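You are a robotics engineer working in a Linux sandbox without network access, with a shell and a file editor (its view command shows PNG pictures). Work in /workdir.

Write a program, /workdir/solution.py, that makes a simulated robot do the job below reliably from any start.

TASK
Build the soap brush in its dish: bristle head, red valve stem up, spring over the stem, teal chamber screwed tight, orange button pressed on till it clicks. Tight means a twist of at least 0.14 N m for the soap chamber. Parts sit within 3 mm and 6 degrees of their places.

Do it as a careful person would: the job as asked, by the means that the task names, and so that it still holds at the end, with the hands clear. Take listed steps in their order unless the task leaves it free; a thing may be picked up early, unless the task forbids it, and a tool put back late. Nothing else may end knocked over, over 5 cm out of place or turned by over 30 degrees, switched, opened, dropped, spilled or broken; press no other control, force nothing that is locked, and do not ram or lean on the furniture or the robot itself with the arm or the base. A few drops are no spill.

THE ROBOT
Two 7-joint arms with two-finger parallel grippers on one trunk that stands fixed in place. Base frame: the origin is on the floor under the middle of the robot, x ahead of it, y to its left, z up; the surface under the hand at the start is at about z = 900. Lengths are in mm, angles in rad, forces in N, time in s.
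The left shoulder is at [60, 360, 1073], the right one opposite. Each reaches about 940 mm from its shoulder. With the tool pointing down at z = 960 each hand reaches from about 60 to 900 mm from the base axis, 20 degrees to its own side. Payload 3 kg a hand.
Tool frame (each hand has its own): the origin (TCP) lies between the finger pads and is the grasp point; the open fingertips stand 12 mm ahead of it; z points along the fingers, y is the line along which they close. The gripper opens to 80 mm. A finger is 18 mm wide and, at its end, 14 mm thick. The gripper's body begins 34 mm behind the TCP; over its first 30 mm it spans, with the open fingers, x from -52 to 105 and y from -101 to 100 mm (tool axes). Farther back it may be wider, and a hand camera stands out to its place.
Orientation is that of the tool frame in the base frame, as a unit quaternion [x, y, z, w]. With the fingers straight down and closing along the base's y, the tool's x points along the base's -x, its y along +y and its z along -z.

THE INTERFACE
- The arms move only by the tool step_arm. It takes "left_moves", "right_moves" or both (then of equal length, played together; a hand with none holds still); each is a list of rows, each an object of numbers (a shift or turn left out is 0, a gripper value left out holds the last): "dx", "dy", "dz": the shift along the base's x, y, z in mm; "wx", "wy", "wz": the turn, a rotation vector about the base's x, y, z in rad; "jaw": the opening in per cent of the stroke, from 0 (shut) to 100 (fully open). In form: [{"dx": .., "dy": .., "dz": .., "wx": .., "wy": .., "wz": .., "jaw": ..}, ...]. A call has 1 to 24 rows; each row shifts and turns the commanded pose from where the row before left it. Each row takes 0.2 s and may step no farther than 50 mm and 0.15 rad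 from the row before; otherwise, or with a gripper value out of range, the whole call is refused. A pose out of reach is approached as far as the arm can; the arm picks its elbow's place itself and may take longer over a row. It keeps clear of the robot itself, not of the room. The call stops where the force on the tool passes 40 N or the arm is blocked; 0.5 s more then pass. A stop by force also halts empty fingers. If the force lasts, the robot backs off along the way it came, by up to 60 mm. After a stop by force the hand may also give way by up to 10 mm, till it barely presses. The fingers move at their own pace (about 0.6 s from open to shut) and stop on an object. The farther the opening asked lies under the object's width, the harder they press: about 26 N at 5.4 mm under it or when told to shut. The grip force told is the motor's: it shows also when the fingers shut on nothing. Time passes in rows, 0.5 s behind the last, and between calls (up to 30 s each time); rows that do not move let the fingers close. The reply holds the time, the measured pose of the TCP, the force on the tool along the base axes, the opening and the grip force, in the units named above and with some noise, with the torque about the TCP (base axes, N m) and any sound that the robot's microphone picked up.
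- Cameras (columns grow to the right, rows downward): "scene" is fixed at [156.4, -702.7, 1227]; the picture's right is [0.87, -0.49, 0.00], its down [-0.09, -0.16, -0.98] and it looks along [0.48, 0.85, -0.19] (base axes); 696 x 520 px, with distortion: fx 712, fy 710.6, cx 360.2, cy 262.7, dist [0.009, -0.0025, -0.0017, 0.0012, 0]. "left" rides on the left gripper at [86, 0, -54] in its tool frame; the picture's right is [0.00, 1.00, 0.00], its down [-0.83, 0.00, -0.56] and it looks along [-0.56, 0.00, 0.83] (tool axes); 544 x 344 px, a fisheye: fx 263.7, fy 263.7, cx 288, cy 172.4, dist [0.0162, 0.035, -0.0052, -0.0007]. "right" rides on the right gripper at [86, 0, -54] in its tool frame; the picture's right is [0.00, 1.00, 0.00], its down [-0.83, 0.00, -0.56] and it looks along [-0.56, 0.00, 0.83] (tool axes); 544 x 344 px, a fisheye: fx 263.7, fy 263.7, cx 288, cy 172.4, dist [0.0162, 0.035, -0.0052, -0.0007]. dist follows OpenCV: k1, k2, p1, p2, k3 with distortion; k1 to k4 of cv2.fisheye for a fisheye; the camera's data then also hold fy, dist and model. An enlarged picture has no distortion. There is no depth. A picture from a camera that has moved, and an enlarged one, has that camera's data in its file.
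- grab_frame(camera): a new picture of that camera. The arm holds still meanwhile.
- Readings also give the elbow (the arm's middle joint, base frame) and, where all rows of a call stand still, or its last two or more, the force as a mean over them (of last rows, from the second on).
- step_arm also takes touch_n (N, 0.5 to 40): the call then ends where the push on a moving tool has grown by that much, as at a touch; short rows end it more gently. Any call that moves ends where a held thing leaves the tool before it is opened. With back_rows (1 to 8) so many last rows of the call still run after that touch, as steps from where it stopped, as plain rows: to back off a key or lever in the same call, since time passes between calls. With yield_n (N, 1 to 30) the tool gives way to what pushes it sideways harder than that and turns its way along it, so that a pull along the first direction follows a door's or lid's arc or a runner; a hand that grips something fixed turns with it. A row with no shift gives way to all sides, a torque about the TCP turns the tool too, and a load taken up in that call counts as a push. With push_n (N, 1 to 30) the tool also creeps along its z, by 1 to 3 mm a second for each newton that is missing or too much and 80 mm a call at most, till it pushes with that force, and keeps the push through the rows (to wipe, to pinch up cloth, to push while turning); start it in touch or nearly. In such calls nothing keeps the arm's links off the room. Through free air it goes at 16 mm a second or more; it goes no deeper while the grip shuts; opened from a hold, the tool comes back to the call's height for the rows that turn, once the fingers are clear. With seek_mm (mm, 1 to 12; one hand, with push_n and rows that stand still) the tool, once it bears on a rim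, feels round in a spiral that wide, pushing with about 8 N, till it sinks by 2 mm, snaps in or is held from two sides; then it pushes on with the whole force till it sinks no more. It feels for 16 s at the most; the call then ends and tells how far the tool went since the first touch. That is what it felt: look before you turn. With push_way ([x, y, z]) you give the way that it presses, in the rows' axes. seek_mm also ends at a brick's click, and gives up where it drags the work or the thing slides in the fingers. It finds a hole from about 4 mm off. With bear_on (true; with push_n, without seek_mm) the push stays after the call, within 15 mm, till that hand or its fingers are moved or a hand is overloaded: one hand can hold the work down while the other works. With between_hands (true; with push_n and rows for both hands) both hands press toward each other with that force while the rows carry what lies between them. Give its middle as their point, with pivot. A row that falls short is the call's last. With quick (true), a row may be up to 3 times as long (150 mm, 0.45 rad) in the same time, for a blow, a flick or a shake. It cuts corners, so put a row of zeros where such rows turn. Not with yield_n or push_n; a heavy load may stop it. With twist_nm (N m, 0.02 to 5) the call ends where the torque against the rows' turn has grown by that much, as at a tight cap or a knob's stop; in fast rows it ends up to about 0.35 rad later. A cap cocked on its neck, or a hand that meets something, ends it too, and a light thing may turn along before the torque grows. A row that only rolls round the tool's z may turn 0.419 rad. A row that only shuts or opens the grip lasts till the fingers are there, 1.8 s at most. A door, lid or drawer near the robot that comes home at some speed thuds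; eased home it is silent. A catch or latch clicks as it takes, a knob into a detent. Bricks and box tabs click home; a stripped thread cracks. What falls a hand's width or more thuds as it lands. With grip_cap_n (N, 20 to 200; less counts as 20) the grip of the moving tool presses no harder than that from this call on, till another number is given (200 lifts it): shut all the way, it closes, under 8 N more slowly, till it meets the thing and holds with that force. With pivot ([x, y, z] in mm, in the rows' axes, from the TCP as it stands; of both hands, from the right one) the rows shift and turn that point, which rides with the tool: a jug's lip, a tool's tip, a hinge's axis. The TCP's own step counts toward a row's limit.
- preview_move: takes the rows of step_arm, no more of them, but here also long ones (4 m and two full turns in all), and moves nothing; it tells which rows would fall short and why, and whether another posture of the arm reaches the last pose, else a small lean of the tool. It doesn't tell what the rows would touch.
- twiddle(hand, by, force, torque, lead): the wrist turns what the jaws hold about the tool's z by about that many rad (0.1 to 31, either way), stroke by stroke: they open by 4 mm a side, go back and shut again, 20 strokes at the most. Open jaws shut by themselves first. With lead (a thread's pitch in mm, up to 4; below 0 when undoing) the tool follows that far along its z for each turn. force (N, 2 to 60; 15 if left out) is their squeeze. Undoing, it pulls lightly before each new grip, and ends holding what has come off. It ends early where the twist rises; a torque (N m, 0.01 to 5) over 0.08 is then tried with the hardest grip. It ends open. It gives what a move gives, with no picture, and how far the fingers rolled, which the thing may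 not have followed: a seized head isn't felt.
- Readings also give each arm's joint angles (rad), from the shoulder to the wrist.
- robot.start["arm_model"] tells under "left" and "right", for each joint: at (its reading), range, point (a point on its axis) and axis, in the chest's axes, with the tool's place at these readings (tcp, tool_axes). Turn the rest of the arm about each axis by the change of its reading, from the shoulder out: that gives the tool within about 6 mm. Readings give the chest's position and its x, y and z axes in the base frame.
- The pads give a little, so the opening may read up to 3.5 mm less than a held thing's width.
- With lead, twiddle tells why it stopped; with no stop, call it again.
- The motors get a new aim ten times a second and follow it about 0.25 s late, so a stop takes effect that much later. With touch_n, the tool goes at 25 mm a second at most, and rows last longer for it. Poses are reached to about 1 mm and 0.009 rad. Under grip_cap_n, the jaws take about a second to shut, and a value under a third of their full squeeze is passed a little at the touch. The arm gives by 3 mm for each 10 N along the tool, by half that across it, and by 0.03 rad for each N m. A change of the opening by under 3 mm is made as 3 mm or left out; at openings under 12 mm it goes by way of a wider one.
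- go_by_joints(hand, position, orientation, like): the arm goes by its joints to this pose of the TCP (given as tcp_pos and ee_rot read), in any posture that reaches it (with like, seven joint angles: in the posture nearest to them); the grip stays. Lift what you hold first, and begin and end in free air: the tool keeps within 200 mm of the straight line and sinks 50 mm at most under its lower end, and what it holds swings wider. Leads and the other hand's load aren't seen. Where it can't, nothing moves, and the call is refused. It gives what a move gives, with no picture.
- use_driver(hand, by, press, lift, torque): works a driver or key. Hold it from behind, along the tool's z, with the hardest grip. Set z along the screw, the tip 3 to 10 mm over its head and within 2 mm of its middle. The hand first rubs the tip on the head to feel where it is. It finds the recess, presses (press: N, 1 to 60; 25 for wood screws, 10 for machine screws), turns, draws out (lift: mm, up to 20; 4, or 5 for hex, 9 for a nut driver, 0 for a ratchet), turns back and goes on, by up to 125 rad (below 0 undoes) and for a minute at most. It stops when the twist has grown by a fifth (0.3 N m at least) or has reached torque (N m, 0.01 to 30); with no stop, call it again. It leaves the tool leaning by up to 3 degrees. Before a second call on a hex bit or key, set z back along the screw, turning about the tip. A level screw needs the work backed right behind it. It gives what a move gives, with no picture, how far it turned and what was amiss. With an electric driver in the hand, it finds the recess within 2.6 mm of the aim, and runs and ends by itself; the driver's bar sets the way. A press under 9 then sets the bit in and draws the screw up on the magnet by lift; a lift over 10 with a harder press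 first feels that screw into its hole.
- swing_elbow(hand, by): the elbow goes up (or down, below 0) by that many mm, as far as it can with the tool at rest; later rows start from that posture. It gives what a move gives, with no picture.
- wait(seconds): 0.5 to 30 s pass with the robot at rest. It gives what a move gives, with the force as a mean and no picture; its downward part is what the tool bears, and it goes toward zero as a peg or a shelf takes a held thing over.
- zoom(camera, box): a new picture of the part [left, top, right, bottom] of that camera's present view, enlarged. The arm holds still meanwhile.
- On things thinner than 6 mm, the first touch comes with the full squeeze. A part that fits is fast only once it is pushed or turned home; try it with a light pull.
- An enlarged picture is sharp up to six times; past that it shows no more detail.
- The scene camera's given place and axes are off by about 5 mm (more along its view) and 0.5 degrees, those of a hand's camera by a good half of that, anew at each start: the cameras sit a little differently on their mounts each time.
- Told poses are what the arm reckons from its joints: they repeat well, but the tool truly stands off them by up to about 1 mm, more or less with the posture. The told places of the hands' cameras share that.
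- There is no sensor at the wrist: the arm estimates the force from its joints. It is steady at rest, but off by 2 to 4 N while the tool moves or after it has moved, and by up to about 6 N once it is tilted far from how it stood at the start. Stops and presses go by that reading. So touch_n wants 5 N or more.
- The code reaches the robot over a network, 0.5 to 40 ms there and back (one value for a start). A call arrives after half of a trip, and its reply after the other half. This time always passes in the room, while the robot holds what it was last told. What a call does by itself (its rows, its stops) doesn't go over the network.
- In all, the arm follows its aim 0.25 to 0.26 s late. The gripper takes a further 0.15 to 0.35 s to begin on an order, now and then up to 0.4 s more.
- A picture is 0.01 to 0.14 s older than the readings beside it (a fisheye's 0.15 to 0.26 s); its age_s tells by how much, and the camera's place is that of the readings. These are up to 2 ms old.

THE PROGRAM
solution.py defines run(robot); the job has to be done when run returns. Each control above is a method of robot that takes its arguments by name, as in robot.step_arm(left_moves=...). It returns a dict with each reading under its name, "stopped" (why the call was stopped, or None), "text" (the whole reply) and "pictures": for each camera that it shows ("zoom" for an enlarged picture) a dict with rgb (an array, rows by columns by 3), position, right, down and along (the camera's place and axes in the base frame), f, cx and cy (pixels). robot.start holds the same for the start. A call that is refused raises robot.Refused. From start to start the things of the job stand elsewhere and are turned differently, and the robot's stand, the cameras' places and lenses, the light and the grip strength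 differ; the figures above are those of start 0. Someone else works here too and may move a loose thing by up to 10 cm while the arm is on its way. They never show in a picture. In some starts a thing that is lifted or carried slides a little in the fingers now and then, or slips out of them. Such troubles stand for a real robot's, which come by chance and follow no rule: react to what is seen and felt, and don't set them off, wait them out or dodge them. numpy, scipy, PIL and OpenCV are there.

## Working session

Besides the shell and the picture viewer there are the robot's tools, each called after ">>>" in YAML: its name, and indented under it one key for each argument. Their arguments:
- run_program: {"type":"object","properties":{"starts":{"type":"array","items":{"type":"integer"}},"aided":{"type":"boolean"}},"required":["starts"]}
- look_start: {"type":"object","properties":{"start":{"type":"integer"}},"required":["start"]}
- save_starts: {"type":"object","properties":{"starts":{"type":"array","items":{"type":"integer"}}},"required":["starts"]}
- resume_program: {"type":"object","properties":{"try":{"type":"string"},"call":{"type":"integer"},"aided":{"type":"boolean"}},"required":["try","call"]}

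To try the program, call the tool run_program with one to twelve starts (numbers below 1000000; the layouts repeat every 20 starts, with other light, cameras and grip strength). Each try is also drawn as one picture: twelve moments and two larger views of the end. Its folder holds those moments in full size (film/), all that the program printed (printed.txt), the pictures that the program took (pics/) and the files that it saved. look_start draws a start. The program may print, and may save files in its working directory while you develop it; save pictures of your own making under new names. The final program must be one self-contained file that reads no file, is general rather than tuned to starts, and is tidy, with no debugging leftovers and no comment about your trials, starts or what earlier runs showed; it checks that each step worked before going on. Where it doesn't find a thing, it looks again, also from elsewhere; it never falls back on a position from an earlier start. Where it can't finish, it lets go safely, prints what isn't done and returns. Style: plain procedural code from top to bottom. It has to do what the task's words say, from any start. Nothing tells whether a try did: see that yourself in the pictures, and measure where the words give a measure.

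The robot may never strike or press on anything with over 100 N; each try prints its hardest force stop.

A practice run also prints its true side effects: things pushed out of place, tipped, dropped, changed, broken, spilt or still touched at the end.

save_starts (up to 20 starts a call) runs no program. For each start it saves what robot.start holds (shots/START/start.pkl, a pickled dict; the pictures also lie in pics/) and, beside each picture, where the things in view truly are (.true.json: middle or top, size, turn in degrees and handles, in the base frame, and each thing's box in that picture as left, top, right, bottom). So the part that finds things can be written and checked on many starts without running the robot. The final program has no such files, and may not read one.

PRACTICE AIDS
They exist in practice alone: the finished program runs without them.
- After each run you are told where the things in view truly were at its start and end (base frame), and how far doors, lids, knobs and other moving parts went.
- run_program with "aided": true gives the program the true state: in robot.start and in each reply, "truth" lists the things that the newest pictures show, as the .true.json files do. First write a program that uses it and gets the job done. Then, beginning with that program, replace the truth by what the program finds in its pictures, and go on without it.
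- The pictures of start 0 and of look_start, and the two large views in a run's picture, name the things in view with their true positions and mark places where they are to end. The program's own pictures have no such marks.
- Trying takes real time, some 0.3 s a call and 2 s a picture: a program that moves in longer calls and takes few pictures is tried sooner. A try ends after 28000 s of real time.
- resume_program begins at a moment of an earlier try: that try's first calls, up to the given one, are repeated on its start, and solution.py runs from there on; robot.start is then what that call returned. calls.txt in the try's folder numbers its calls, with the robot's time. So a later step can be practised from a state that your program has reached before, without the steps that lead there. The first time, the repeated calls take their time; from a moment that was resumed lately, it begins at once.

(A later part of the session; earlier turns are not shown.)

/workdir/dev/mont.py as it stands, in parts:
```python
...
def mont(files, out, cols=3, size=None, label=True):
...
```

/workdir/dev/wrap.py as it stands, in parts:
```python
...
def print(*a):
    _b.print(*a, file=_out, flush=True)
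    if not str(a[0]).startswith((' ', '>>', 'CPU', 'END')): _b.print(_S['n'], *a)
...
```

View /workdir/runs/021_start16/film.png

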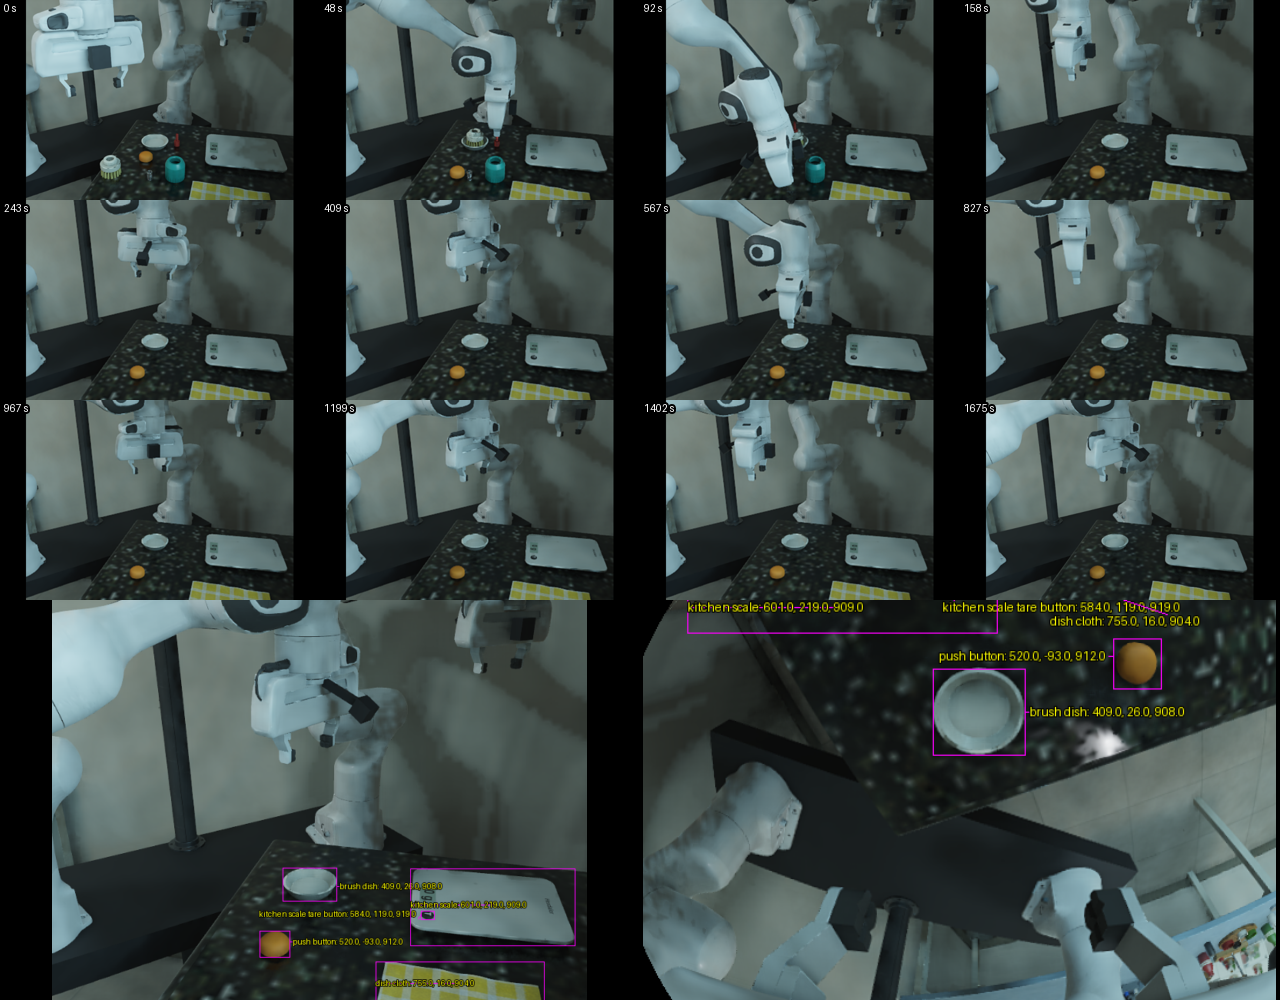

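```bash
cd /workdir && ls runs/021_start16/pics | head -40; sed -n 70,85p runs/021_start16/calls.txt | cut -c1-400
```

```text
000_left.json
000_left.png
000_right.json
000_right.png
000_scene.json
000_scene.png
003_zoom.json
003_zoom.png
004_zoom.json
004_zoom.png
006_zoom.json
006_zoom.png
009_zoom.json
009_zoom.png
011_zoom.json
011_zoom.png
014_zoom.json
014_zoom.png
018_zoom.json
018_zoom.png
027_zoom.json
027_zoom.png
033_zoom.json
033_zoom.png
038_zoom.json
038_zoom.png
045_zoom.json
045_zoom.png
051_zoom.json
051_zoom.png
056_zoom.json
056_zoom.png
061_zoom.json
061_zoom.png
066_zoom.json
066_zoom.png
073_zoom.json
073_zoom.png
080_zoom.json
080_zoom.png
70 112.5 s step_arm
71 114.1 s step_arm
72 115.9 s step_arm
73 118.0 s step_arm
74 118.0 s zoom
75 119.5 s step_arm
76 123.7 s step_arm
77 124.8 s step_arm
78 126.1 s step_arm
79 126.2 s zoom
80 129.6 s zoom
81 129.9 s zoom
82 135.0 s step_arm
83 137.1 s step_arm
84 137.2 s zoom
85 148.1 s zoom
```

```bash
cd /workdir && ls runs/021_start16/pics | sed -n 36,60p; cat dev/mont.py; cd runs/021_start16/pics; python3 /workdir/dev/mont.py /tmp/a.png 3 450 080_zoom.png 08[1-9]_zoom.png 09[0-2]_zoom.png
```

```text
066_zoom.png
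073_zoom.json
073_zoom.png
080_zoom.json
080_zoom.png
085_zoom.json
085_zoom.png
092_zoom.json
092_zoom.png
098_zoom.json
098_zoom.png
099_zoom.json
099_zoom.png
1000_zoom.json
1000_zoom.png
1001_zoom.json
1001_zoom.png
1002_zoom.json
1002_zoom.png
1003_zoom.json
1003_zoom.png
1004_zoom.json
1004_zoom.png
1006_zoom.json
1006_zoom.png
import sys
from PIL import Image, ImageDraw
def mont(files, out, cols=3, size=None, label=True):
    ims=[Image.open(f).convert('RGB') for f in files]
    if size: ims=[i.resize((size, int(size*i.height/i.width)), Image.LANCZOS) for i in ims]
    w=max(i.width for i in ims); h=max(i.height for i in ims)
    W=Image.new('RGB',(w*cols,h*((len(ims)+cols-1)//cols)))
    for k,i in enumerate(ims):
        if label: ImageDraw.Draw(i).text((2,2),'/'.join(files[k].split('/')[-3:]).replace('/pics',''),fill=(255,255,0))
        W.paste(i,((k%cols)*w,(k//cols)*h))
    W.save(out)
if __name__=='__main__':
    mont(sys.argv[4:], sys.argv[1], int(sys.argv[2]), int(sys.argv[3]) or None)
```

View /tmp/a.png

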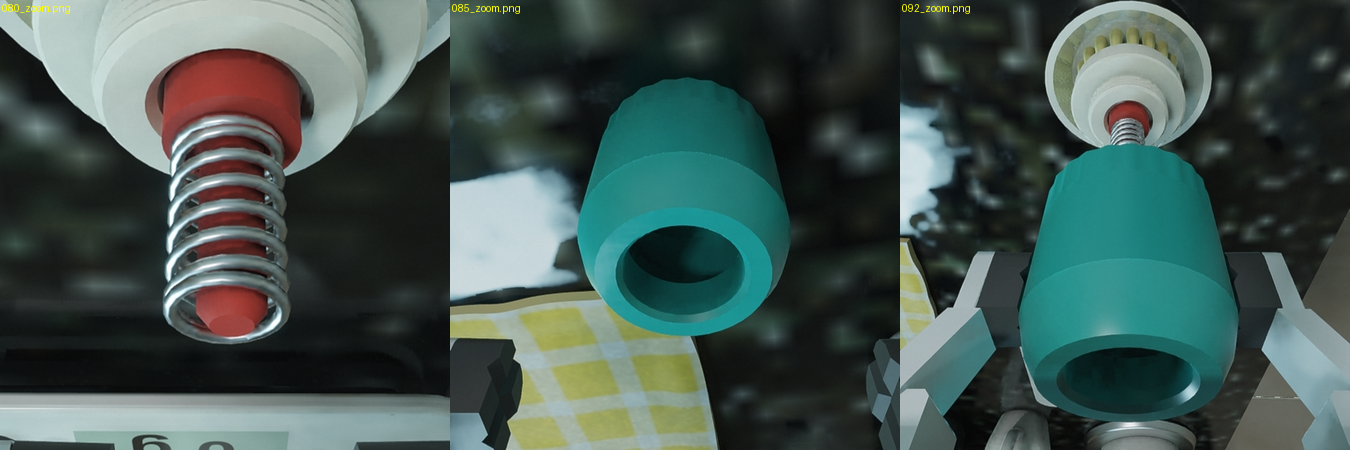

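```bash
cd /workdir/runs/021_start16/pics; ls | sort -n | sed -n 40,56p; python3 /workdir/dev/mont.py /tmp/a.png 3 450 098_zoom.png 099_zoom.png 100_zoom.png; ls ../film
```

```text
080_zoom.png
085_zoom.json
085_zoom.png
092_zoom.json
092_zoom.png
098_zoom.json
098_zoom.png
099_zoom.json
099_zoom.png
100_zoom.json
100_zoom.png
104_zoom.json
104_zoom.png
105_zoom.json
105_zoom.png
107_zoom.json
107_zoom.png
00_0s.png
01_48s.png
02_92s.png
03_158s.png
04_243s.png
05_409s.png
06_567s.png
07_827s.png
08_967s.png
09_1199s.png
10_1402s.png
11_1675s.png
```

View /tmp/a.png

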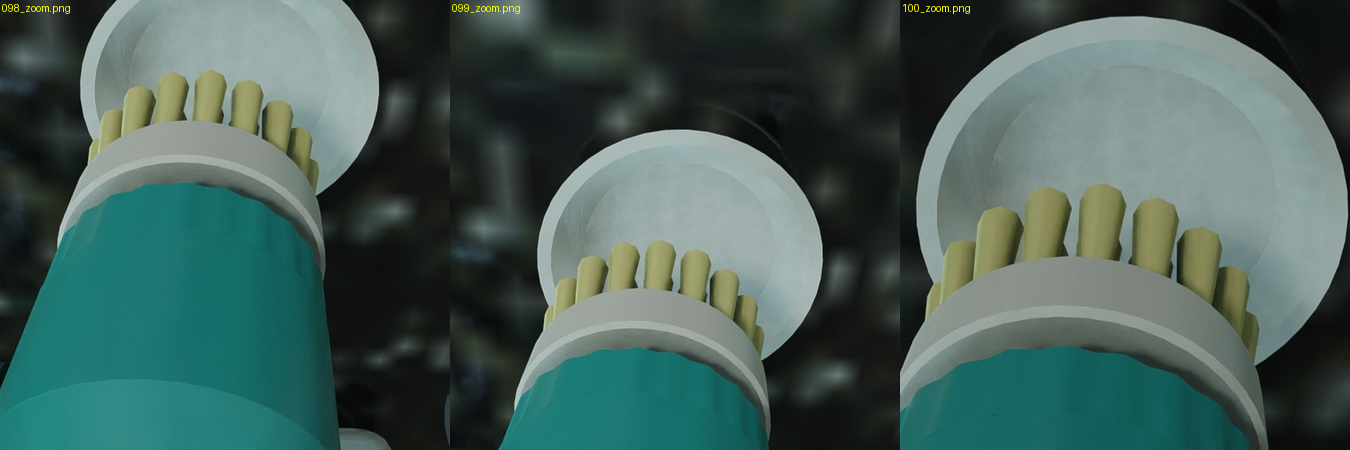

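```bash
cd /workdir && grep -n "" runs/021_start18/log.txt | cut -d: -f2- | awk '/>> pick chamber/{f=1} f' | head -135 | cut -c1-200
```

```text
>> pick chamber
   95 t218 l n3  [ 694.9  102.9 1030.7] yaw-22 lean21.8 o23.8 F[ 0.1 -2.1 -1.5] Tz-0.1  
   96 t221 l n14  [ 380.1  440.2 1219. ] yaw-0 lean0.4 o23.8 F[-0.5 -1.3 -1. ] Tz0.03  
   97 t226 r n21  [ 763.1 -101.5 1010.9] yaw-25 lean8.3 o24.0 F[ 0.2 -0.6  0. ] Tz-0.15  
   98 t227 r n3  [ 763.3 -101.9  982.6] yaw-25 lean8.3 o24.0 F[-0.1  0.6  1.5] Tz0.02  
   99 t228 r n1  [ 763.2 -101.9  982.8] yaw-25 lean8.3 o72.5 F[-0.1  0.5  1.6] Tz0.01  
  100   fit_near chamber q0.65 [764.4 -101.3 900.0 t0.0] true [765 -101 900-952 t0]  0.1s
  101 t230 r n3  [ 764.2 -100.6  972.2] yaw-25 lean8.3 o72.5 F[0.5 1.2 1.2] Tz0.09  
  102 t232 r n8 {'touch_n': 6} [ 764.4 -101.   933.9] yaw-25 lean8.3 o72.5 F[1.1 0.7 2.8] Tz0.09  
  103 t233 r n1  [ 764.4 -101.   934. ] yaw-25 lean8.3 o51.1 F[1.1 0.7 2.8] Tz0.08  
>> put chamber
  104 t235 r n6  [ 764.2 -100.8 1031.1] yaw-25 lean8.3 o51.1 F[0.1 0.7 0.7] Tz-0.08  
  105 t238 r n10  [ 695.   102.6 1038.9] yaw36 lean8.5 o51.1 F[1.2 0.4 1.2] Tz0.15  
  106   fit_held chamber q0.52 [695.3 102.5 1005.0 t0.4] true [695 103 1005-1057 t0] held [ 4.8 -0.2 33.6] guess [ 4.8  0.  33.7] 0.1s
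  106   fit_near head q0.54 [694.9 103.5 905.2 t0.0] true [695 104 905-951 t0]  0.1s
  107 t239 r n3  [ 694.4  103.7 1026.6] yaw36 lean8.5 o51.1 F[1.3 1.3 1.7] Tz0.19  
  108 t243 r n17 {'touch_n': 6} [694.1 104.2 979.1] yaw36 lean8.5 o51.1 F[-0.2  0.4  5.9] Tz0.07  
  109 t244 r n1  [694.4 103.3 976.1] yaw36 lean8.5 o72.0 F[0.4 0.5 1.8] Tz-0.02  
  110 t245 r n4  [ 694.3  103.6 1023.4] yaw36 lean8.5 o72.0 F[0.4 1.  1. ] Tz-0.04  
  111   fit_askew chamber q0.62 [693.1 105.2 945.1 t0.0] true [693 105 945-997 t0]  0.2s
>> screw
  112 t247 r n3  [ 694.6  103.3 1043.8] yaw36 lean8.5 o72.0 F[0.2 1.3 1.7] Tz0.0  
  113 t251 r n17  [ 379.  -439.7 1219.5] yaw0 lean0.0 o72.0 F[-0.7  1.3 -0.3] Tz0.06  
  114 t255 l n19  [ 695.3  103.1 1025.4] yaw-22 lean0.3 o23.8 F[-0.9 -1.1 -0.5] Tz-0.07  
  115   fit_near chamber q0.47 [693.6 104.8 945.4 t0.0] true [693 105 945-997 t0]  0.2s
  116 t258 l n13  [ 693.9  104.6 1022.9] yaw65 lean0.3 o23.8 F[ 0.4 -0.6  0.3] Tz-0.13  
  117 t260 l n3  [ 693.8  104.5 1015.4] yaw65 lean0.3 o23.8 F[-0.6 -0.9 -0.4] Tz-0.05  
  118 t261 l n1  [ 693.7  104.5 1015.5] yaw65 lean0.3 o72.0 F[-0.5 -0.9 -0.4] Tz-0.05  
  119 t263 l n8 {'touch_n': 6} [694.3 105.2 979.2] yaw65 lean0.3 o72.0 F[ 0.2 -1.2  0. ] Tz0.14  
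  120 t264 l n1  [693.7 105.  979.3] yaw65 lean0.4 o50.9 F[-0.4 -1.4  0.3] Tz0.03  
  121 t270 l n23 {'push_n': 10} [693.5 104.4 977.1] yaw-188 lean0.2 o50.6 F[-0.4 -1.3  8.2] Tz-0.06  
  122 t271 l n5 {'push_n': 1} [693.8 104.4 977.2] yaw-187 lean0.3 o50.6 F[-1.3 -0.4  1.7] Tz-0.11  
  123 t272 l n1  [693.2 105.1 976.1] yaw-187 lean0.3 o71.8 F[-0.7 -1.1 -0.9] Tz-0.01  
  124 t278 l n24  [693.5 105.4 976.1] yaw2 lean0.4 o71.8 F[-0.6 -1.3 -0.7] Tz-0.11  
  125 t280 l n10  [693.4 104.9 975.4] yaw65 lean0.3 o71.8 F[-0.4 -1.1  0.4] Tz-0.07  
  126 t282 l n1  [693.4 104.9 975.5] yaw65 lean0.3 o51.4 F[-0.6 -1.1  0.4] Tz-0.04  
  127 t287 l n23 {'push_n': 10} [693.4 105.  973. ] yaw-187 lean0.5 o51.4 F[-1.1 -1.1 10.4] Tz-0.11  
  128 t288 l n5 {'push_n': 1} [693.5 104.9 973.3] yaw-187 lean0.3 o51.4 F[ 0.  -1.   0.4] Tz-0.1  
  129 t290 l n1  [693.5 104.9 973.3] yaw-187 lean0.4 o72.2 F[-0.3 -1.1 -0.2] Tz-0.11  
  130 t295 l n24  [693.6 105.  972.6] yaw2 lean0.3 o72.2 F[-1.4 -1.4 -0.9] Tz0.01  
  131 t297 l n10  [694.  105.1 973.1] yaw65 lean0.5 o72.2 F[-1.4 -0.9  0.9] Tz-0.14  
  132 t299 l n1  [693.9 105.1 973.2] yaw65 lean0.5 o51.6 F[-1.5 -0.9  0.9] Tz-0.14  
  133 t304 l n23 {'push_n': 10} [693.9 103.7 971.2] yaw-162 lean0.3 o51.6 F[-1.8 -2.6 11. ] Tz-0.03  
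  134 t306 l n5 {'push_n': 1} [693.8 105.5 971.5] yaw-162 lean0.1 o51.6 F[-0.9 -1.6  2.5] Tz-0.05  
  135 t307 l n1  [693.4 106.  971.2] yaw-162 lean0.1 o72.5 F[-0.3 -1.1  0.5] Tz-0.06  
  136 t312 l n24  [693.6 106.  971.2] yaw25 lean0.4 o72.5 F[ 0.3 -2.1 -1.1] Tz-0.1  
  137 t314 l n7  [693.5 105.8 971.4] yaw65 lean0.3 o72.5 F[-1.6 -2.4 -0.3] Tz-0.14  
  138 t316 l n1  [693.5 105.9 971.4] yaw65 lean0.3 o51.4 F[-1.5 -2.5 -0.2] Tz-0.14  
  139 t317 l n5 {'push_n': 25} [693.5 105.7 971. ] yaw65 lean0.5 o51.4 F[-2.5 -0.8 23.6] Tz-0.11  
  140 t318 l n24 {'push_n': 25, 'twist_nm': 0.22} [693.6 105.6 971.4] yaw60 lean0.5 o51.4 F[-0.3 -1.4  0.7] Tz-0.11 STOP stopped in row 3 (left h 
  141 t320 l n5 {'push_n': 25} [693.7 105.4 971. ] yaw60 lean0.8 o51.4 F[-0.3 -0.2 22.9] Tz-0.14  
  142 t321 l n24 {'push_n': 25, 'twist_nm': 0.22} [694.1 105.  971.4] yaw56 lean0.7 o51.4 F[-2.1 -1.6  2.8] Tz-0.03 STOP stopped in row 3 (left h 
  143 t322 l n5 {'push_n': 1} [694.1 105.1 971.4] yaw56 lean0.7 o51.4 F[-1.5 -1.7 -0.2] Tz-0.05  
  144 t324 l n1  [694.1 105.1 971.4] yaw56 lean0.7 o72.5 F[-1.3 -1.7 -0.9] Tz-0.05  
  145 t325 l n4  [ 693.6  105.3 1025.7] yaw56 lean0.7 o72.5 F[-0.1 -0.3 -0.6] Tz-0.11  
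  146   fit_near chamber q0.46 [694.7 105.6 939.7 t0.0] true [695 106 939-991 t0]  0.3s
>> centre 1.2
  147   fit_near dish q0.67 [694.5 103.7 900.0 t0.0] true [695 104 900-916 t0]  0.1s
  148   fit_near chamber q0.45 [694.7 105.7 939.7 t0.0] true [695 106 939-991 t0]  0.1s
  149 t329 l n12  [ 695.1  106.  1018. ] yaw-22 lean0.2 o72.5 F[ 0.2 -1.4 -0.4] Tz-0.01  
  150 t330 l n3  [ 695.3  106.  1009.6] yaw-22 lean0.2 o72.5 F[-1.4  0.5 -0.1] Tz0.0  
  151 t332 l n8 {'touch_n': 6} [694.7 105.9 973.5] yaw-22 lean0.1 o72.5 F[-0.4 -1.1 -1.1] Tz0.08  
  152 t333 l n1  [694.8 106.  973.9] yaw-22 lean0.1 o50.6 F[-0.4 -1.  -1. ] Tz0.07  
  153 t334 l n3  [694.7 106.1 976.5] yaw-22 lean0.2 o50.6 F[-0.6 -0.8 -2.4] Tz-0.08  
  154 t336 l n3  [694.6 104.2 977. ] yaw-22 lean0.2 o50.6 F[-0.1 -0.9 -3. ] Tz-0.21  
  155 t337 l n4 {'touch_n': 6} [694.4 104.2 973.8] yaw-22 lean0.1 o50.6 F[-0.5 -0.9 -0.1] Tz-0.08 STOP stopped in row 4 (left h 
  156 t338 l n1  [694.3 104.2 973.7] yaw-22 lean0.1 o71.5 F[-1.2 -1.  -0.8] Tz-0.07  
  157 t340 l n4  [ 694.4  104.4 1018.9] yaw-22 lean0.1 o71.5 F[-0.2 -0.8 -1.9] Tz-0.2  
  158   fit_near dish q0.48 [694.9 104.1 900.0 t0.0] true [695 104 900-916 t0]  0.1s
  159   fit_near chamber q0.11 [702.5 112.7 939.7 t0.0] true [698 114 984-1039 t2]  0.1s
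  159   fit_near chamber q0.15 [697.7 113.4 946.9 t0.0] true [698 114 984-1039 t2]  0.4s
Trouble: the chamber is not where it was seen.
>> free_hands
>> review
  160   fit_near dish q0.49 [694.7 104.2 900.0 t0.0] true [695 104 900-916 t0]  0.2s
  161   fit_askew head q0.10 [681.1 102.0 904.6 t0.0] true [698 112 950-999 t2]  3.2s
>> search
  162 t345 l n1  [ 694.5  104.3 1019.2] yaw-22 lean0.1 o79.7 F[ 0.1 -0.7 -1.7] Tz-0.2  
  163 t347 l n8  [ 593.8  142.7 1140.6] yaw-22 lean0.1 o79.7 F[-1.4 -0.8 -3. ] Tz-0.07  
  164   spot spring q0.39 [712.9 63.5 916.9 t90.0] true [599 158 1124-1149 t2]  1.8s
  165   spot spring q0.34 [587.5 -20.9 919.6 t90.0] true [598 161 952-976 t0]  1.9s
  166   spot valve q0.33 [624.7 155.2 887.8 t0.0] true [599 161 934-978 t0]  1.8s
  166   spot spring q0.35 [620.6 156.2 897.6 t0.0] true [598 161 952-976 t0]  2.4s
  166   spot chamber q0.47 [599.1 161.0 975.5 t180.0] true [599 161 934-986 t0]  3.0s
  166   spot head q0.43 [550.3 -19.1 911.1 t90.0] true [599 161 900-946 t0]  7.7s
  168   spot valve q0.47 [632.3 168.8 891.8 t90.0] true [599 161 934-978 t0]  0.9s
  168   spot spring q0.39 [622.7 157.1 926.4 t90.0] true [598 161 952-976 t0]  2.2s
  169 t400 l n13  [ 698.1  108.4 1141.3] yaw-108 lean0.3 o79.7 F[-0.1 -0.7 -0.1] Tz-0.09  
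  170   spot spring q0.38 [619.1 156.9 895.0 t90.0] true [598 161 952-976 t0]  1.8s
  172   spot spring q0.35 [480.7 108.1 922.2 t90.0] true [598 161 952-976 t0]  2.3s
  176   spot spring q0.36 [429.7 136.0 902.4 t90.0] true [598 161 952-976 t0]  3.9s
  178   spot spring q0.34 [441.7 137.5 923.1 t90.0] true [598 161 952-976 t0]  2.9s
  179 t430 l n21  [ 658.    68.3 1140.6] yaw41 lean0.4 o79.7 F[-0.5 -0.5 -0.5] Tz-0.09  
  180   spot spring q0.34 [601.4 115.1 916.4 t90.0] true [598 161 952-976 t0]  1.9s
  182   spot spring q0.37 [601.4 113.7 928.5 t90.0] true [598 161 952-976 t0]  1.9s
  183   spot spring q0.30 [928.7 152.0 895.2 t90.0] true [598 161 952-976 t0]  2.6s
  186   spot spring q0.31 [601.8 249.8 922.5 t90.0] true [598 161 952-976 t0]  1.5s
  188   spot spring q0.32 [1005.8 33.6 907.1 t90.0] true [598 161 952-976 t0]  2.4s
  190 t454 l n13  [ 614.4  168.8 1141.1] yaw-39 lean0.2 o79.7 F[-0.9 -0.4  0.7] Tz-0.08  
  191   spot spring q0.33 [613.3 139.3 925.0 t90.0] true [598 161 952-976 t0]  1.3s
  192   spot spring q0.30 [577.8 -59.7 889.2 t90.0] true [598 161 952-976 t0]  2.0s
  193   spot spring q0.43 [623.5 130.9 885.8 t90.0] true [598 161 952-976 t0]  1.4s
  194   spot spring q0.35 [934.0 120.2 894.0 t90.0] true [598 161 952-976 t0]  2.4s
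  195   spot spring q0.31 [572.7 240.1 925.0 t90.0] true [598 161 952-976 t0]  1.9s
  196   spot spring q0.48 [572.2 -275.0 895.3 t90.0] true [598 161 952-976 t0]  1.9s
  198   spot spring q0.51 [607.1 144.9 926.2 t90.0] true [598 161 952-976 t0]  1.6s
  199   spot spring q0.38 [934.4 120.1 893.7 t90.0] true [598 161 952-976 t0]  2.3s
  200   spot spring q0.42 [572.9 -219.4 896.5 t90.0] true [598 161 952-976 t0]  1.8s
  202   spot spring q0.32 [572.6 303.4 922.9 t90.0] true [598 161 952-976 t0]  2.9s
  203   spot spring q0.45 [572.4 -216.8 898.2 t90.0] true [598 161 952-976 t0]  1.9s
  206   spot spring q0.48 [577.1 -244.7 897.3 t90.0] true [598 161 952-976 t0]  1.9s
>> pick head
Trouble: no hand can get at the head.
>> free_hands
>> review
  207 t489 l n8  [694.8 104.2 999.6] yaw-22 lean0.3 o79.7 F[ 0.4 -1.2  0.3] Tz-0.01  
  208   fit_near dish q0.51 [694.8 104.0 900.0 t0.0] true [695 104 900-916 t0]  0.1s
  209   fit_askew head q0.06 [681.0 101.9 908.6 t0.0] true [599 161 900-946 t0]  4.0s
>> search
  210 t496 l n12  [ 463.7   48.  1140.2] yaw-38 lean0.2 o79.7 F[ 0.2 -1.   0.9] Tz-0.15  
  211   spot head q0.47 [513.6 -54.1 914.8 t90.0] true [599 161 900-946 t0]  6.2s
>> pick head
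  212 t507 l n16  [522.5 -47.  985.9] yaw-140 lean29.8 o79.7 F[-0.3  0.   0.7] Tz0.04  
  213 t508 l n1  [522.5 -46.9 985.9] yaw-140 lean29.8 o73.7 F[-0.3  0.   0.8] Tz0.04  
  214   fit_near head q0.05 [528.9 -65.3 927.9 t90.0] true [599 161 900-946 t0]  0.4s
  214   fit_near head q0.06 [508.0 -69.0 918.8 t90.0] true [599 161 900-946 t0]  3.0s
Trouble: the head is not where it was seen.
>> free_hands
>> review
  215 t516 l n18  [ 695.3  103.  1000.1] yaw-22 lean0.1 o73.7 F[-0.3 -0.6  0.7] Tz-0.01  
  216   fit_near dish q0.51 [695.0 103.4 900.0 t0.0] true [695 104 900-916 t0]  0.1s
  217   fit_askew head q0.06 [682.6 99.7 905.6 t0.0] true [599 161 900-946 t0]  4.1s
>> search
  218 t521 l n1  [ 695.2  102.8 1000.1] yaw-22 lean0.1 o79.7 F[-0.3 -0.5  0.6] Tz-0.01  
  219 t524 l n13  [ 432.4   20.  1140. ] yaw-42 lean0.2 o79.7 F[-1.8  0.2 -0.9] Tz-0.01  
```

```bash
cd /workdir && grep -n "" runs/021_start17/log.txt | cut -d: -f2- | awk '/>> pick spring/{f=1} f' | grep -v "spot .* q0.3" | head -150 | cut -c1-230; echo; tail -22 runs/021_start14/log.txt | cut -c1-200
```

```text
>> pick spring
   44 t69 l n23  [ 611.6 -100.  1008.7] yaw-205 lean0.2 o28.2 F[1.3 0.9 1.5] Tz0.09  
   45 t70 l n4  [610.6 -99.5 953.8] yaw-205 lean0.2 o28.2 F[1.3 1.3 1.7] Tz0.03  
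   46 t71 l n1  [610.6 -99.4 953.8] yaw-205 lean0.2 o24.2 F[1.2 1.3 1.7] Tz0.04  
   47   fit_near spring q0.52 [606.7 -97.0 899.8 t0.0] true [608 -97 900-924 t0]  0.1s
   48 t73 l n3  [607.4 -97.6 943.5] yaw-205 lean0.2 o24.2 F[1.  0.6 1.1] Tz0.1  
   49 t74 l n5 {'touch_n': 6} [606.6 -97.2 920.3] yaw-205 lean0.2 o24.2 F[0.2 0.3 0.7] Tz0.18  
   50 t75 l n1  [606.6 -96.7 920.3] yaw-205 lean0.2 o14.0 F[0.8 0.7 1.2] Tz0.09  
>> put spring
   51 t77 l n6  [ 606.9  -96.5 1016.6] yaw-205 lean0.2 o14.0 F[0.4 0.9 1.5] Tz-0.02  
   52 t78 l n23  [ 573.6  -74.3 1018.4] yaw-173 lean0.1 o0.0 F[1.4 0.9 0.4] Tz0.2 STOP stopped in row 5 (left hand): the held thing left the tool; the commanded pose is now the measured one HEARD thud
Trouble: the spring slipped out of the fingers.
>> free_hands
   53 t80 l n1  [ 573.8  -74.4 1018.1] yaw-173 lean0.2 o14.0 F[2.3 0.2 0.4] Tz0.18  
>> review
   54 t84 l n19  [ 436.3   15.6 1011.7] yaw-42 lean0.2 o14.0 F[0.7 0.8 1.5] Tz0.12  
   55   fit_near dish q0.69 [435.5 15.8 900.0 t0.0] true [436 16 900-916 t0]  0.1s
   56   fit_askew head q0.47 [435.6 15.9 904.9 t0.0] true [436 16 905-951 t0]  0.2s
   57   fit_askew valve q0.52 [435.1 16.0 939.0 t0.0] true [435 16 939-983 t0]  0.1s
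   58   fit_askew spring q0.19 [438.5 17.0 954.6 t0.0] true [568 -79 899-916 t90]  1.0s
>> search
   59 t87 l n1  [ 436.3   15.5 1011.7] yaw-43 lean0.3 o79.7 F[0.9 0.9 1.3] Tz0.1  
   60 t89 l n7  [ 489.6   -3.  1139.9] yaw-40 lean0.1 o79.7 F[1.3 0.8 0.9] Tz-0.05  
   66 t100 l n13  [ 579.   -68.  1139.7] yaw-126 lean0.3 o79.7 F[1.3 1.  0. ] Tz0.11  
   71   spot spring q0.42 [417.7 -463.4 895.9 t90.0] true [568 -79 899-916 t90]  2.3s
   75   spot spring q0.40 [93.7 -171.1 892.6 t90.0] true [568 -79 899-916 t90]  1.7s
   76 t121 l n21  [ 528.   -93.  1140.2] yaw23 lean0.1 o79.7 F[-0.2  1.6  1.9] Tz0.16  
   78   spot spring q0.40 [639.2 -329.6 907.6 t90.0] true [568 -79 899-916 t90]  1.8s
   87 t143 l n12  [ 516.7   14.9 1140.5] yaw-57 lean0.1 o79.7 F[0.  2.  0.5] Tz0.11  
   98   spot spring q0.41 [551.2 -67.0 890.2 t90.0] true [568 -79 899-916 t90]  3.2s
  104 t176 l n20  [ 574.1  -73.6 1140.4] yaw-195 lean0.3 o79.7 F[1.7 1.  0.3] Tz0.16  
  107   spot spring q0.43 [512.2 -21.8 891.1 t90.0] true [568 -79 899-916 t90]  1.7s
  109   spot spring q0.48 [409.0 -103.3 924.5 t90.0] true [568 -79 899-916 t90]  2.0s
  110   spot spring q0.41 [510.0 -22.0 885.0 t90.0] true [568 -79 899-916 t90]  1.4s
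  112   spot spring q0.40 [420.0 -79.8 926.5 t90.0] true [568 -79 899-916 t90]  1.8s
  117   spot spring q0.45 [386.1 -328.6 919.1 t90.0] true [568 -79 899-916 t90]  2.2s
>> pick spring
  119 t209 l n16  [ 409.5 -119.3 1011.4] yaw-91 lean38.1 o79.7 F[1.2 1.4 3. ] Tz0.31  
  120 t210 l n4  [ 408.7 -119.3  961.4] yaw-91 lean38.1 o79.7 F[0.6 0.6 1.8] Tz0.1  
  121 t212 l n1  [ 408.7 -119.3  961.5] yaw-91 lean38.1 o24.2 F[0.7 0.9 1.8] Tz0.12  
  122   fit_near spring q0.06 [421.2 -104.2 924.5 t90.0] true [568 -79 899-916 t90]  0.1s
  122   fit_near spring q0.06 [419.6 -103.4 933.2 t90.0] true [568 -79 899-916 t90]  0.8s
Trouble: the spring is not where it was seen.
>> free_hands
  123 t214 l n4  [ 408.5 -119.6 1011.8] yaw-91 lean38.1 o24.2 F[0.8 0.9 1.3] Tz0.26  
>> review
  124 t216 l n10  [ 435.6   15.8 1011.1] yaw-42 lean0.4 o24.2 F[0.7 1.6 0.9] Tz0.25  
  125   fit_near dish q0.69 [435.4 15.9 900.0 t0.0] true [436 16 900-916 t0]  0.1s
  126   fit_askew head q0.46 [435.4 15.7 905.2 t0.0] true [436 16 905-951 t0]  0.2s
  127   fit_askew valve q0.55 [435.0 15.8 939.1 t0.0] true [435 16 939-983 t0]  0.1s
  128   fit_askew spring q0.18 [438.3 16.8 954.9 t0.0] true [568 -79 899-916 t90]  1.0s
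>> search
  129 t220 l n1  [ 435.7   15.7 1011.1] yaw-42 lean0.3 o79.7 F[0.7 1.6 0.9] Tz0.27  
  130 t222 l n8  [ 342.9  -15.6 1140.4] yaw-53 lean0.3 o79.7 F[0.9 1.3 0.9] Tz0.11  
  131   spot spring q0.46 [457.3 -136.0 898.7 t90.0] true [568 -79 899-916 t90]  1.6s
  134   spot spring q0.61 [453.0 -131.8 886.0 t90.0] true [568 -79 899-916 t90]  1.5s
>> pick spring
  135 t234 l n14  [ 441.  -143.1 1011.7] yaw-135 lean38.1 o79.7 F[1.9 2.7 1.3] Tz0.26  
  136 t235 l n5  [ 441.9 -142.2  944.2] yaw-135 lean37.8 o79.7 F[0.5 1.9 2.8] Tz0.18  
  137 t237 l n1  [ 441.9 -142.3  944.3] yaw-135 lean37.8 o23.8 F[0.6 1.9 2.6] Tz0.18  
  138   fit_near spring q0.32 [445.0 -119.3 907.1 t90.0] true [568 -79 899-916 t90]  0.1s
  138   fit_near spring q0.32 [444.7 -119.0 907.7 t90.0] true [568 -79 899-916 t90]  0.8s
  139 t240 l n3  [ 433.4 -130.8  944.5] yaw-135 lean37.8 o23.8 F[2.5 1.2 1.6] Tz0.37  
  140   fit_near spring q0.24 [434.7 -111.2 907.1 t90.0] true [568 -79 899-916 t90]  0.1s
  140   fit_near spring q0.26 [431.6 -110.0 886.1 t90.0] true [568 -79 899-916 t90]  0.8s
Trouble: the spring is not where it was seen.
>> free_hands
  141 t243 l n5  [ 433.1 -130.5 1011.7] yaw-135 lean37.8 o23.8 F[0.7 2.1 0.5] Tz0.16  
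>> review
  142 t246 l n15  [ 436.4   16.3 1010.4] yaw-43 lean0.1 o23.8 F[1.1 1.4 1. ] Tz0.27  
  143   fit_near dish q0.69 [435.6 15.7 900.0 t0.0] true [436 16 900-916 t0]  0.1s
  144   fit_askew head q0.46 [435.7 15.9 904.9 t0.0] true [436 16 905-951 t0]  0.2s
  145   fit_askew valve q0.53 [435.2 16.0 938.9 t0.0] true [435 16 939-983 t0]  0.1s
  146   fit_askew spring q0.10 [434.7 12.5 957.5 t16.3] true [568 -79 899-916 t90]  1.0s
>> search
  147 t250 l n1  [ 436.4   16.2 1010.4] yaw-43 lean0.1 o80.0 F[1.  1.2 1. ] Tz0.26  
  148 t252 l n8  [ 375.8  -33.3 1139.6] yaw-51 lean0.1 o80.0 F[1.  1.3 2.2] Tz0.1  
  149   spot spring q0.42 [478.1 -159.2 893.6 t90.0] true [568 -79 899-916 t90]  1.8s
  154 t264 l n13  [ 451.3 -114.4 1139.4] yaw-137 lean0.1 o80.0 F[1.4 0.7 0.9] Tz0.0  
  165 t288 l n21  [ 395.5 -129.6 1139.2] yaw12 lean0.1 o80.0 F[1.6 1.1 1. ] Tz0.08  
  166   spot spring q0.46 [584.5 -77.4 893.1 t90.0] true [568 -79 899-916 t90]  2.2s
  167   spot spring q0.41 [552.1 -316.8 897.3 t90.0] true [568 -79 899-916 t90]  2.7s
  168   spot spring q0.51 [570.1 -79.2 904.6 t90.0] true [568 -79 899-916 t90]  3.1s
  169   spot spring q0.82 [598.5 -19.0 886.2 t90.0] true [568 -79 899-916 t90]  2.4s
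>> pick spring
>> calibrate right
  170 t304 l n15  [ 379.9  440.8 1219.7] yaw0 lean0.2 o80.0 F[-0.1  0.7  0.8] Tz0.27  
  171 t309 r n19  [ 436.    16.2 1012.7] yaw5 lean0.3 o80.0 F[-2.1 -2.2  1.1] Tz0.14  
  172   fit_near dish q0.66 [434.1 15.3 903.4 t0.0] true [436 16 900-916 t0]  0.3s
  173 t312 r n13  [ 434.2   14.6 1013. ] yaw85 lean0.2 o80.0 F[-1.2  0.4  0.7] Tz0.04  
  174   fit_near dish q0.66 [436.5 13.6 903.2 t0.0] true [436 16 900-916 t0]  0.3s
  175 t316 r n12  [ 437.1   13.4 1012.9] yaw159 lean0.2 o80.0 F[-2.5  1.   0.9] Tz0.04  
  176   fit_near dish q0.71 [438.9 15.6 903.0 t0.0] true [436 16 900-916 t0]  0.3s
   offsets {'left': array([-0.3, -0.5,  0.3]), 'right': array([-2.4,  0.4,  3.2])}
  177 t321 r n24  [ 576.2  -24.3 1012.8] yaw-28 lean31.5 o80.0 F[-0.7 -0.1  0.4] Tz0.02  
  178 t323 r n7  [ 605.2  -33.1 1013.1] yaw-67 lean38.1 o80.0 F[-0.2 -1.6  1.1] Tz-0.07  
  179 t325 r n5  [605.1 -33.5 957.3] yaw-67 lean38.7 o80.0 F[-2.8 -1.3 28.9] Tz0.19  
Trouble: the right hand did not get there (out of reach).
>> free_hands
  180 t326 r n4  [ 604.4  -33.1 1000.9] yaw-67 lean38.1 o80.0 F[ 0.1  0.1 -1.1] Tz0.1  
Trouble: the right hand did not get there (out of reach).
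>> free_hands
  181 t327 r n3  [ 604.5  -33.1 1011.9] yaw-67 lean38.1 o80.0 F[-0.3 -2.3 -0.2] Tz0.02  
>> review
  182 t331 r n17  [ 437.1   16.4 1010. ] yaw45 lean0.3 o80.0 F[0.7 1.  2. ] Tz0.21  
  183   fit_near dish q0.66 [436.3 16.0 900.0 t0.0] true [436 16 900-916 t0]  0.1s
  184   fit_askew head q0.47 [436.3 16.0 904.8 t0.0] true [436 16 905-951 t0]  0.2s
  185   fit_askew valve q0.52 [435.8 16.0 939.0 t0.0] true [435 16 939-983 t0]  0.1s
>> pick spring
  186 t339 r n17  [ 604.9  -33.9 1012.1] yaw-67 lean38.1 o80.0 F[ 0.7 -1.4  2.1] Tz0.06  
  187 t340 r n5  [605.  -33.4 957.7] yaw-67 lean38.7 o80.0 F[-2.6 -3.2 31.3] Tz0.24  
Trouble: the right hand did not get there (out of reach).
>> free_hands
  188 t342 r n4  [ 604.8  -33.3 1000.3] yaw-67 lean38.0 o80.0 F[-0.6 -0.4 -1.2] Tz-0.02  
Trouble: the right hand did not get there (out of reach).
>> free_hands
  189 t343 r n3  [ 604.7  -33.3 1011.5] yaw-67 lean37.9 o80.0 F[-0.3  0.5  1.5] Tz-0.02  
>> review
  190 t347 r n17  [ 436.4   15.9 1010.5] yaw45 lean0.2 o80.0 F[ 0.4 -0.9  0.6] Tz0.09  
  191   fit_near dish q0.67 [436.3 15.9 900.0 t0.0] true [436 16 900-916 t0]  0.1s
  192   fit_askew head q0.47 [436.3 16.0 904.8 t0.0] true [436 16 905-951 t0]  0.2s
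  193   fit_askew valve q0.53 [435.7 16.1 939.1 t0.0] true [435 16 939-983 t0]  0.1s
>> pick spring
  194 t354 r n17  [ 604.5  -33.3 1012. ] yaw-67 lean37.9 o80.0 F[ 1.2 -0.2  1. ] Tz-0.06  
  195 t355 r n5  [605.2 -33.6 957.2] yaw-67 lean38.6 o80.0 F[-3.5 -2.8 29.3] Tz0.13  
Trouble: the right hand did not get there (out of reach).
>> free_hands
  196 t357 r n4  [ 604.4  -33.5 1000.9] yaw-67 lean37.9 o80.0 F[0.  0.6 0.2] Tz0.15  
Trouble: the right hand did not get there (out of reach).
>> free_hands
  197 t358 r n3  [ 604.7  -33.7 1011.9] yaw-67 lean37.9 o80.0 F[0.6 0.8 0.5] Tz0.14  
>> review
  198 t362 r n17  [ 436.9   16.4 1010.8] yaw45 lean0.4 o80.0 F[ 1.6 -0.8  0.7] Tz0.13  
  199   fit_near dish q0.66 [436.3 15.9 900.0 t0.0] true [436 16 900-916 t0]  0.1s
  200   fit_askew head q0.48 [436.2 16.1 905.1 t0.0] true [436 16 905-951 t0]  0.4s
  201   fit_askew valve q0.53 [435.7 16.0 939.3 t0.0] true [435 16 939-983 t0]  0.1s
>> pick spring
  202 t369 r n17  [ 605.5  -34.2 1011.9] yaw-67 lean38.1 o80.0 F[-0.4 -0.4  0.3] Tz-0.01  
  203 t371 r n5  [604.7 -33.9 957.5] yaw-67 lean38.9 o80.0 F[-4.8 -3.  28.9] Tz0.1  
Trouble: the right hand did not get there (out of reach).
>> free_hands
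  204 t372 r n4  [ 604.3  -33.5 1001.2] yaw-67 lean38.2 o80.0 F[-0.8  0.  -0.4] Tz-0.03  
Trouble: the right hand did not get there (out of reach).
>> free_hands
  205 t373 r n3  [ 604.3  -33.  1011.9] yaw-67 lean38.2 o80.0 F[ 0.3 -1.5  0.2] Tz-0.06  
>> review
  206 t377 r n17  [ 436.7   16.  1010.3] yaw45 lean0.3 o80.0 F[ 0.4 -2.3  1.7] Tz0.08  
  207   fit_near dish q0.67 [436.5 15.7 900.0 t0.0] true [436 16 900-916 t0]  0.1s
  208   fit_askew head q0.48 [436.5 15.9 905.0 t0.0] true [436 16 905-951 t0]  0.2s
  209   fit_askew valve q0.53 [435.9 15.9 939.2 t0.0] true [435 16 939-983 t0]  0.1s

   45 t70 l n4  [532.1 -36.1 953.4] yaw5 lean0.2 o28.3 F[0.3 0.  0.8] Tz0.04  
   46 t72 l n1  [532.1 -36.1 953.4] yaw5 lean0.2 o24.2 F[0.3 0.  0.8] Tz0.05  
   47   fit_near spring q0.55 [529.0 -34.1 899.8 t0.0] true [529 -35 900-924 t0]  0.0s
   48 t74 l n3  [529.4 -34.  953.5] yaw5 lean0.2 o24.2 F[ 1.3 -1.3  0. ] Tz0.2  
   49   fit_near spring q0.55 [529.0 -33.9 899.8 t0.0] true [529 -35 900-924 t0]  0.0s
   50 t76 l n3  [529.4 -34.1 953.5] yaw5 lean0.2 o24.2 F[ 1.3 -1.4  0. ] Tz0.18  
   51   fit_near spring q0.55 [528.9 -34.0 899.8 t0.0] true [529 -35 900-924 t0]  0.1s
   52 t78 l n3  [528.3 -34.1 943.6] yaw5 lean0.2 o24.2 F[0.3 0.1 2.4] Tz-0.1  
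   53 t79 l n5 {'touch_n': 6} [528.8 -33.7 920.6] yaw5 lean0.2 o24.2 F[-0.2 -0.7  0.3] Tz0.0  
   54 t80 l n1  [528.8 -33.8 920.7] yaw5 lean0.2 o14.2 F[-0.1 -0.7  0.2] Tz0.02  
>> put spring
   55 t82 l n6  [ 529.1  -33.8 1018. ] yaw5 lean0.2 o14.2 F[ 0.7 -0.5  2.7] Tz-0.05  
   56 t84 l n9  [ 561.  -165.  1026.2] yaw-46 lean0.1 o14.2 F[ 0.6 -1.1  1.8] Tz-0.01  
   57   fit_held spring q0.45 [561.6 -164.6 1005.5 t0.1] true [561 -166 1005-1030 t0] held [-0.2  0.7 20.7] guess [-0.2 -0.  20.9] 0.0s
   57   fit_near valve q0.53 [562.2 -166.6 939.0 t0.0] true [560 -166 939-983 t0]  0.1s
   58 t86 l n3  [ 561.5 -166.9 1013.5] yaw-46 lean0.3 o14.2 F[ 0.3 -0.9  1.3] Tz0.07  
   59 t89 l n13 {'touch_n': 6} [ 561.5 -167.3  977.6] yaw-46 lean0.3 o14.2 F[-0.9  0.5  2.5] Tz-0.02 STOP stopped in row 13 (left  
   60 t90 l n1  [ 561.5 -167.3  977.5] yaw-46 lean0.3 o24.0 F[-0.9  0.4  1.9] Tz-0.03  
   61 t92 l n4  [ 561.7 -166.9 1010.8] yaw-46 lean0.3 o24.0 F[-2.1  0.4 -2. ] Tz-0.08  
   62   fit_askew spring q0.44 [564.4 -169.6 953.8 t0.0] true [562 -168 957-981 t0]  0.1s
CPU 17.582417036 set()
END dish[560 -165 900-916 t0] head[561 -166 905-951 t0] valve[561 -167 939-983 t0] spring[562 -168 957-981 t0] chamber[625 -44 900-952 t0] button[476 -71 900-923 t0]
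```

```bash
cd /workdir && cat dev/rp.py; cat > dev/lib.py <<'E'
import sys, json, glob, os, pickle, numpy as np, cv2
sys.path.insert(0, '/workdir/dev')
from PIL import Image
def zooms(run):
    """call number -> png path"""
    calls = [l.split() for l in open(run + '/calls.txt') if l[0].isdigit()]
    ns = [int(c[0]) for c in calls if c[-1] == 'zoom']
    fs = sorted(glob.glob(run + '/pics/*_zoom.png'), key=lambda f: int(os.path.basename(f).split('_')[0]))
    return dict(zip(ns, fs))
E
python3 - <<'E'
import sys; sys.path.insert(0,'/workdir/dev')
from lib import *; from mont import mont
z=zooms('/workdir/runs/021_start17')
mont([z[n] for n in (61,67,77,168,88,105)], '/tmp/a.png', 3, 512)
print(Image.open(z[61]).size, open(z[61].replace('.png','.json')).read()[:600])
E
```

```text
"""replay helpers: load fits of a run"""
import sys, json, pickle, glob, numpy as np, cv2
sys.path.insert(0,'dev')
import main as M
np.set_printoptions(precision=2,suppress=True,linewidth=200)
NAMES = dict(dish='brush dish', head='bristle head', valve='brush valve', spring='valve spring', chamber='soap chamber', button='push button')
def fits(d): 
    L=pickle.load(open(d+'/fits.pkl','rb'))
    for l in L: l['dir']=d
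    return L
def pic_of(l):
    zs=[int(x.split()[0]) for x in open(l['dir']+'/calls.txt') if x.split()[-1]=='zoom']
    f=sorted(glob.glob(l['dir']+'/pics/*_zoom.png'))[zs.index(l['n'])]; raw=json.load(open(f[:-3]+'json')); raw['rgb']=cv2.imread(f)[:,:,::-1].copy()
    M.now.update(left_opening=l['opening'],left_tcp_pos=l['tool'][:3,3],left_ee_rot=M.turn_of(l['tool']).as_quat()); pic=M.read_picture(raw,'left'); pic['camera']=l['camera']; pic['holding']=l.get('holding')
    M.places.clear(); M.places.update(l['places']); M.built[:]=l['built']
    return pic
def draw(pic, name, pose, scale=3, crop=True):
    im = cv2.resize(pic['rgb'][:, :, ::-1], None, fx=scale, fy=scale, interpolation=cv2.INTER_CUBIC)
    P, N = M.seen_outline(pic, name, pose, 1.0)
    if not len(P): return im
    px=M.project(pic,P); d,i=pic['tree'].query(np.c_[px,3*M.doubled(N)]); t=pic['weights'][i]*np.exp(-.5*(d/1.2)**2)
    for (u, v), w in zip(px, t):
        cv2.circle(im, (int((u + .5) * scale * 4), int((v + .5) * scale * 4)), 8, (0, 255, 0) if w > .3 else (255, 0, 255), -1, cv2.LINE_AA, 2)
    if crop:
        a=px*scale; c=(a.min(0)+a.max(0))/2; h=(a.max(0)-a.min(0)).max()/2+20*scale
        im=cv2.getRectSubPix(im,(int(2*h),int(2*h)),tuple(map(float,c)))
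    return im
def sheet(ims, out='/tmp/a.png', cols=4, size=420, labels=None):
    cols=min(cols,len(ims))
    W = np.zeros((size * ((len(ims) + cols - 1) // cols), size * cols, 3), np.uint8)
    for k, im in enumerate(ims):
        t = cv2.resize(im, (size, size), interpolation=cv2.INTER_AREA if im.shape[0]>size else cv2.INTER_CUBIC)
        if labels: cv2.putText(t, labels[k], (3, 14), cv2.FONT_HERSHEY_SIMPLEX, .45, (0, 255, 255), 1)
        W[k // cols * size:(k // cols + 1) * size, k % cols * size:(k % cols + 1) * size] = t
    cv2.imwrite(out, W)
if __name__=='__main__':
    ims=[];lab=[]
    for a in sys.argv[1:]:
        if a.startswith('runs'): L=fits(a); continue
        n,_,name=a.partition(':'); crop=not n.endswith('f'); n=int(n.rstrip('f'))
        for l in L:
            if l['n']==n and l['pose'] is not None and (not name or l['name']==name):
                ims.append(draw(pic_of(l),l['name'],l['pose'],crop=crop)); lab.append(f"{l['dir'][5:]} {n} {l['name']} {l['q']:.2f}")
    sheet(ims,labels=lab)
(544, 544) {"position": [424.4, 53.5, 1193.7], "right": [0.6491, 0.7608, -0.0021], "down": [0.6289, -0.535, 0.5642], "along": [0.4281, -0.3676, -0.8256], "f": 891.9, "cx": 253.1, "cy": 265.7, "age_s": 0.192}
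```

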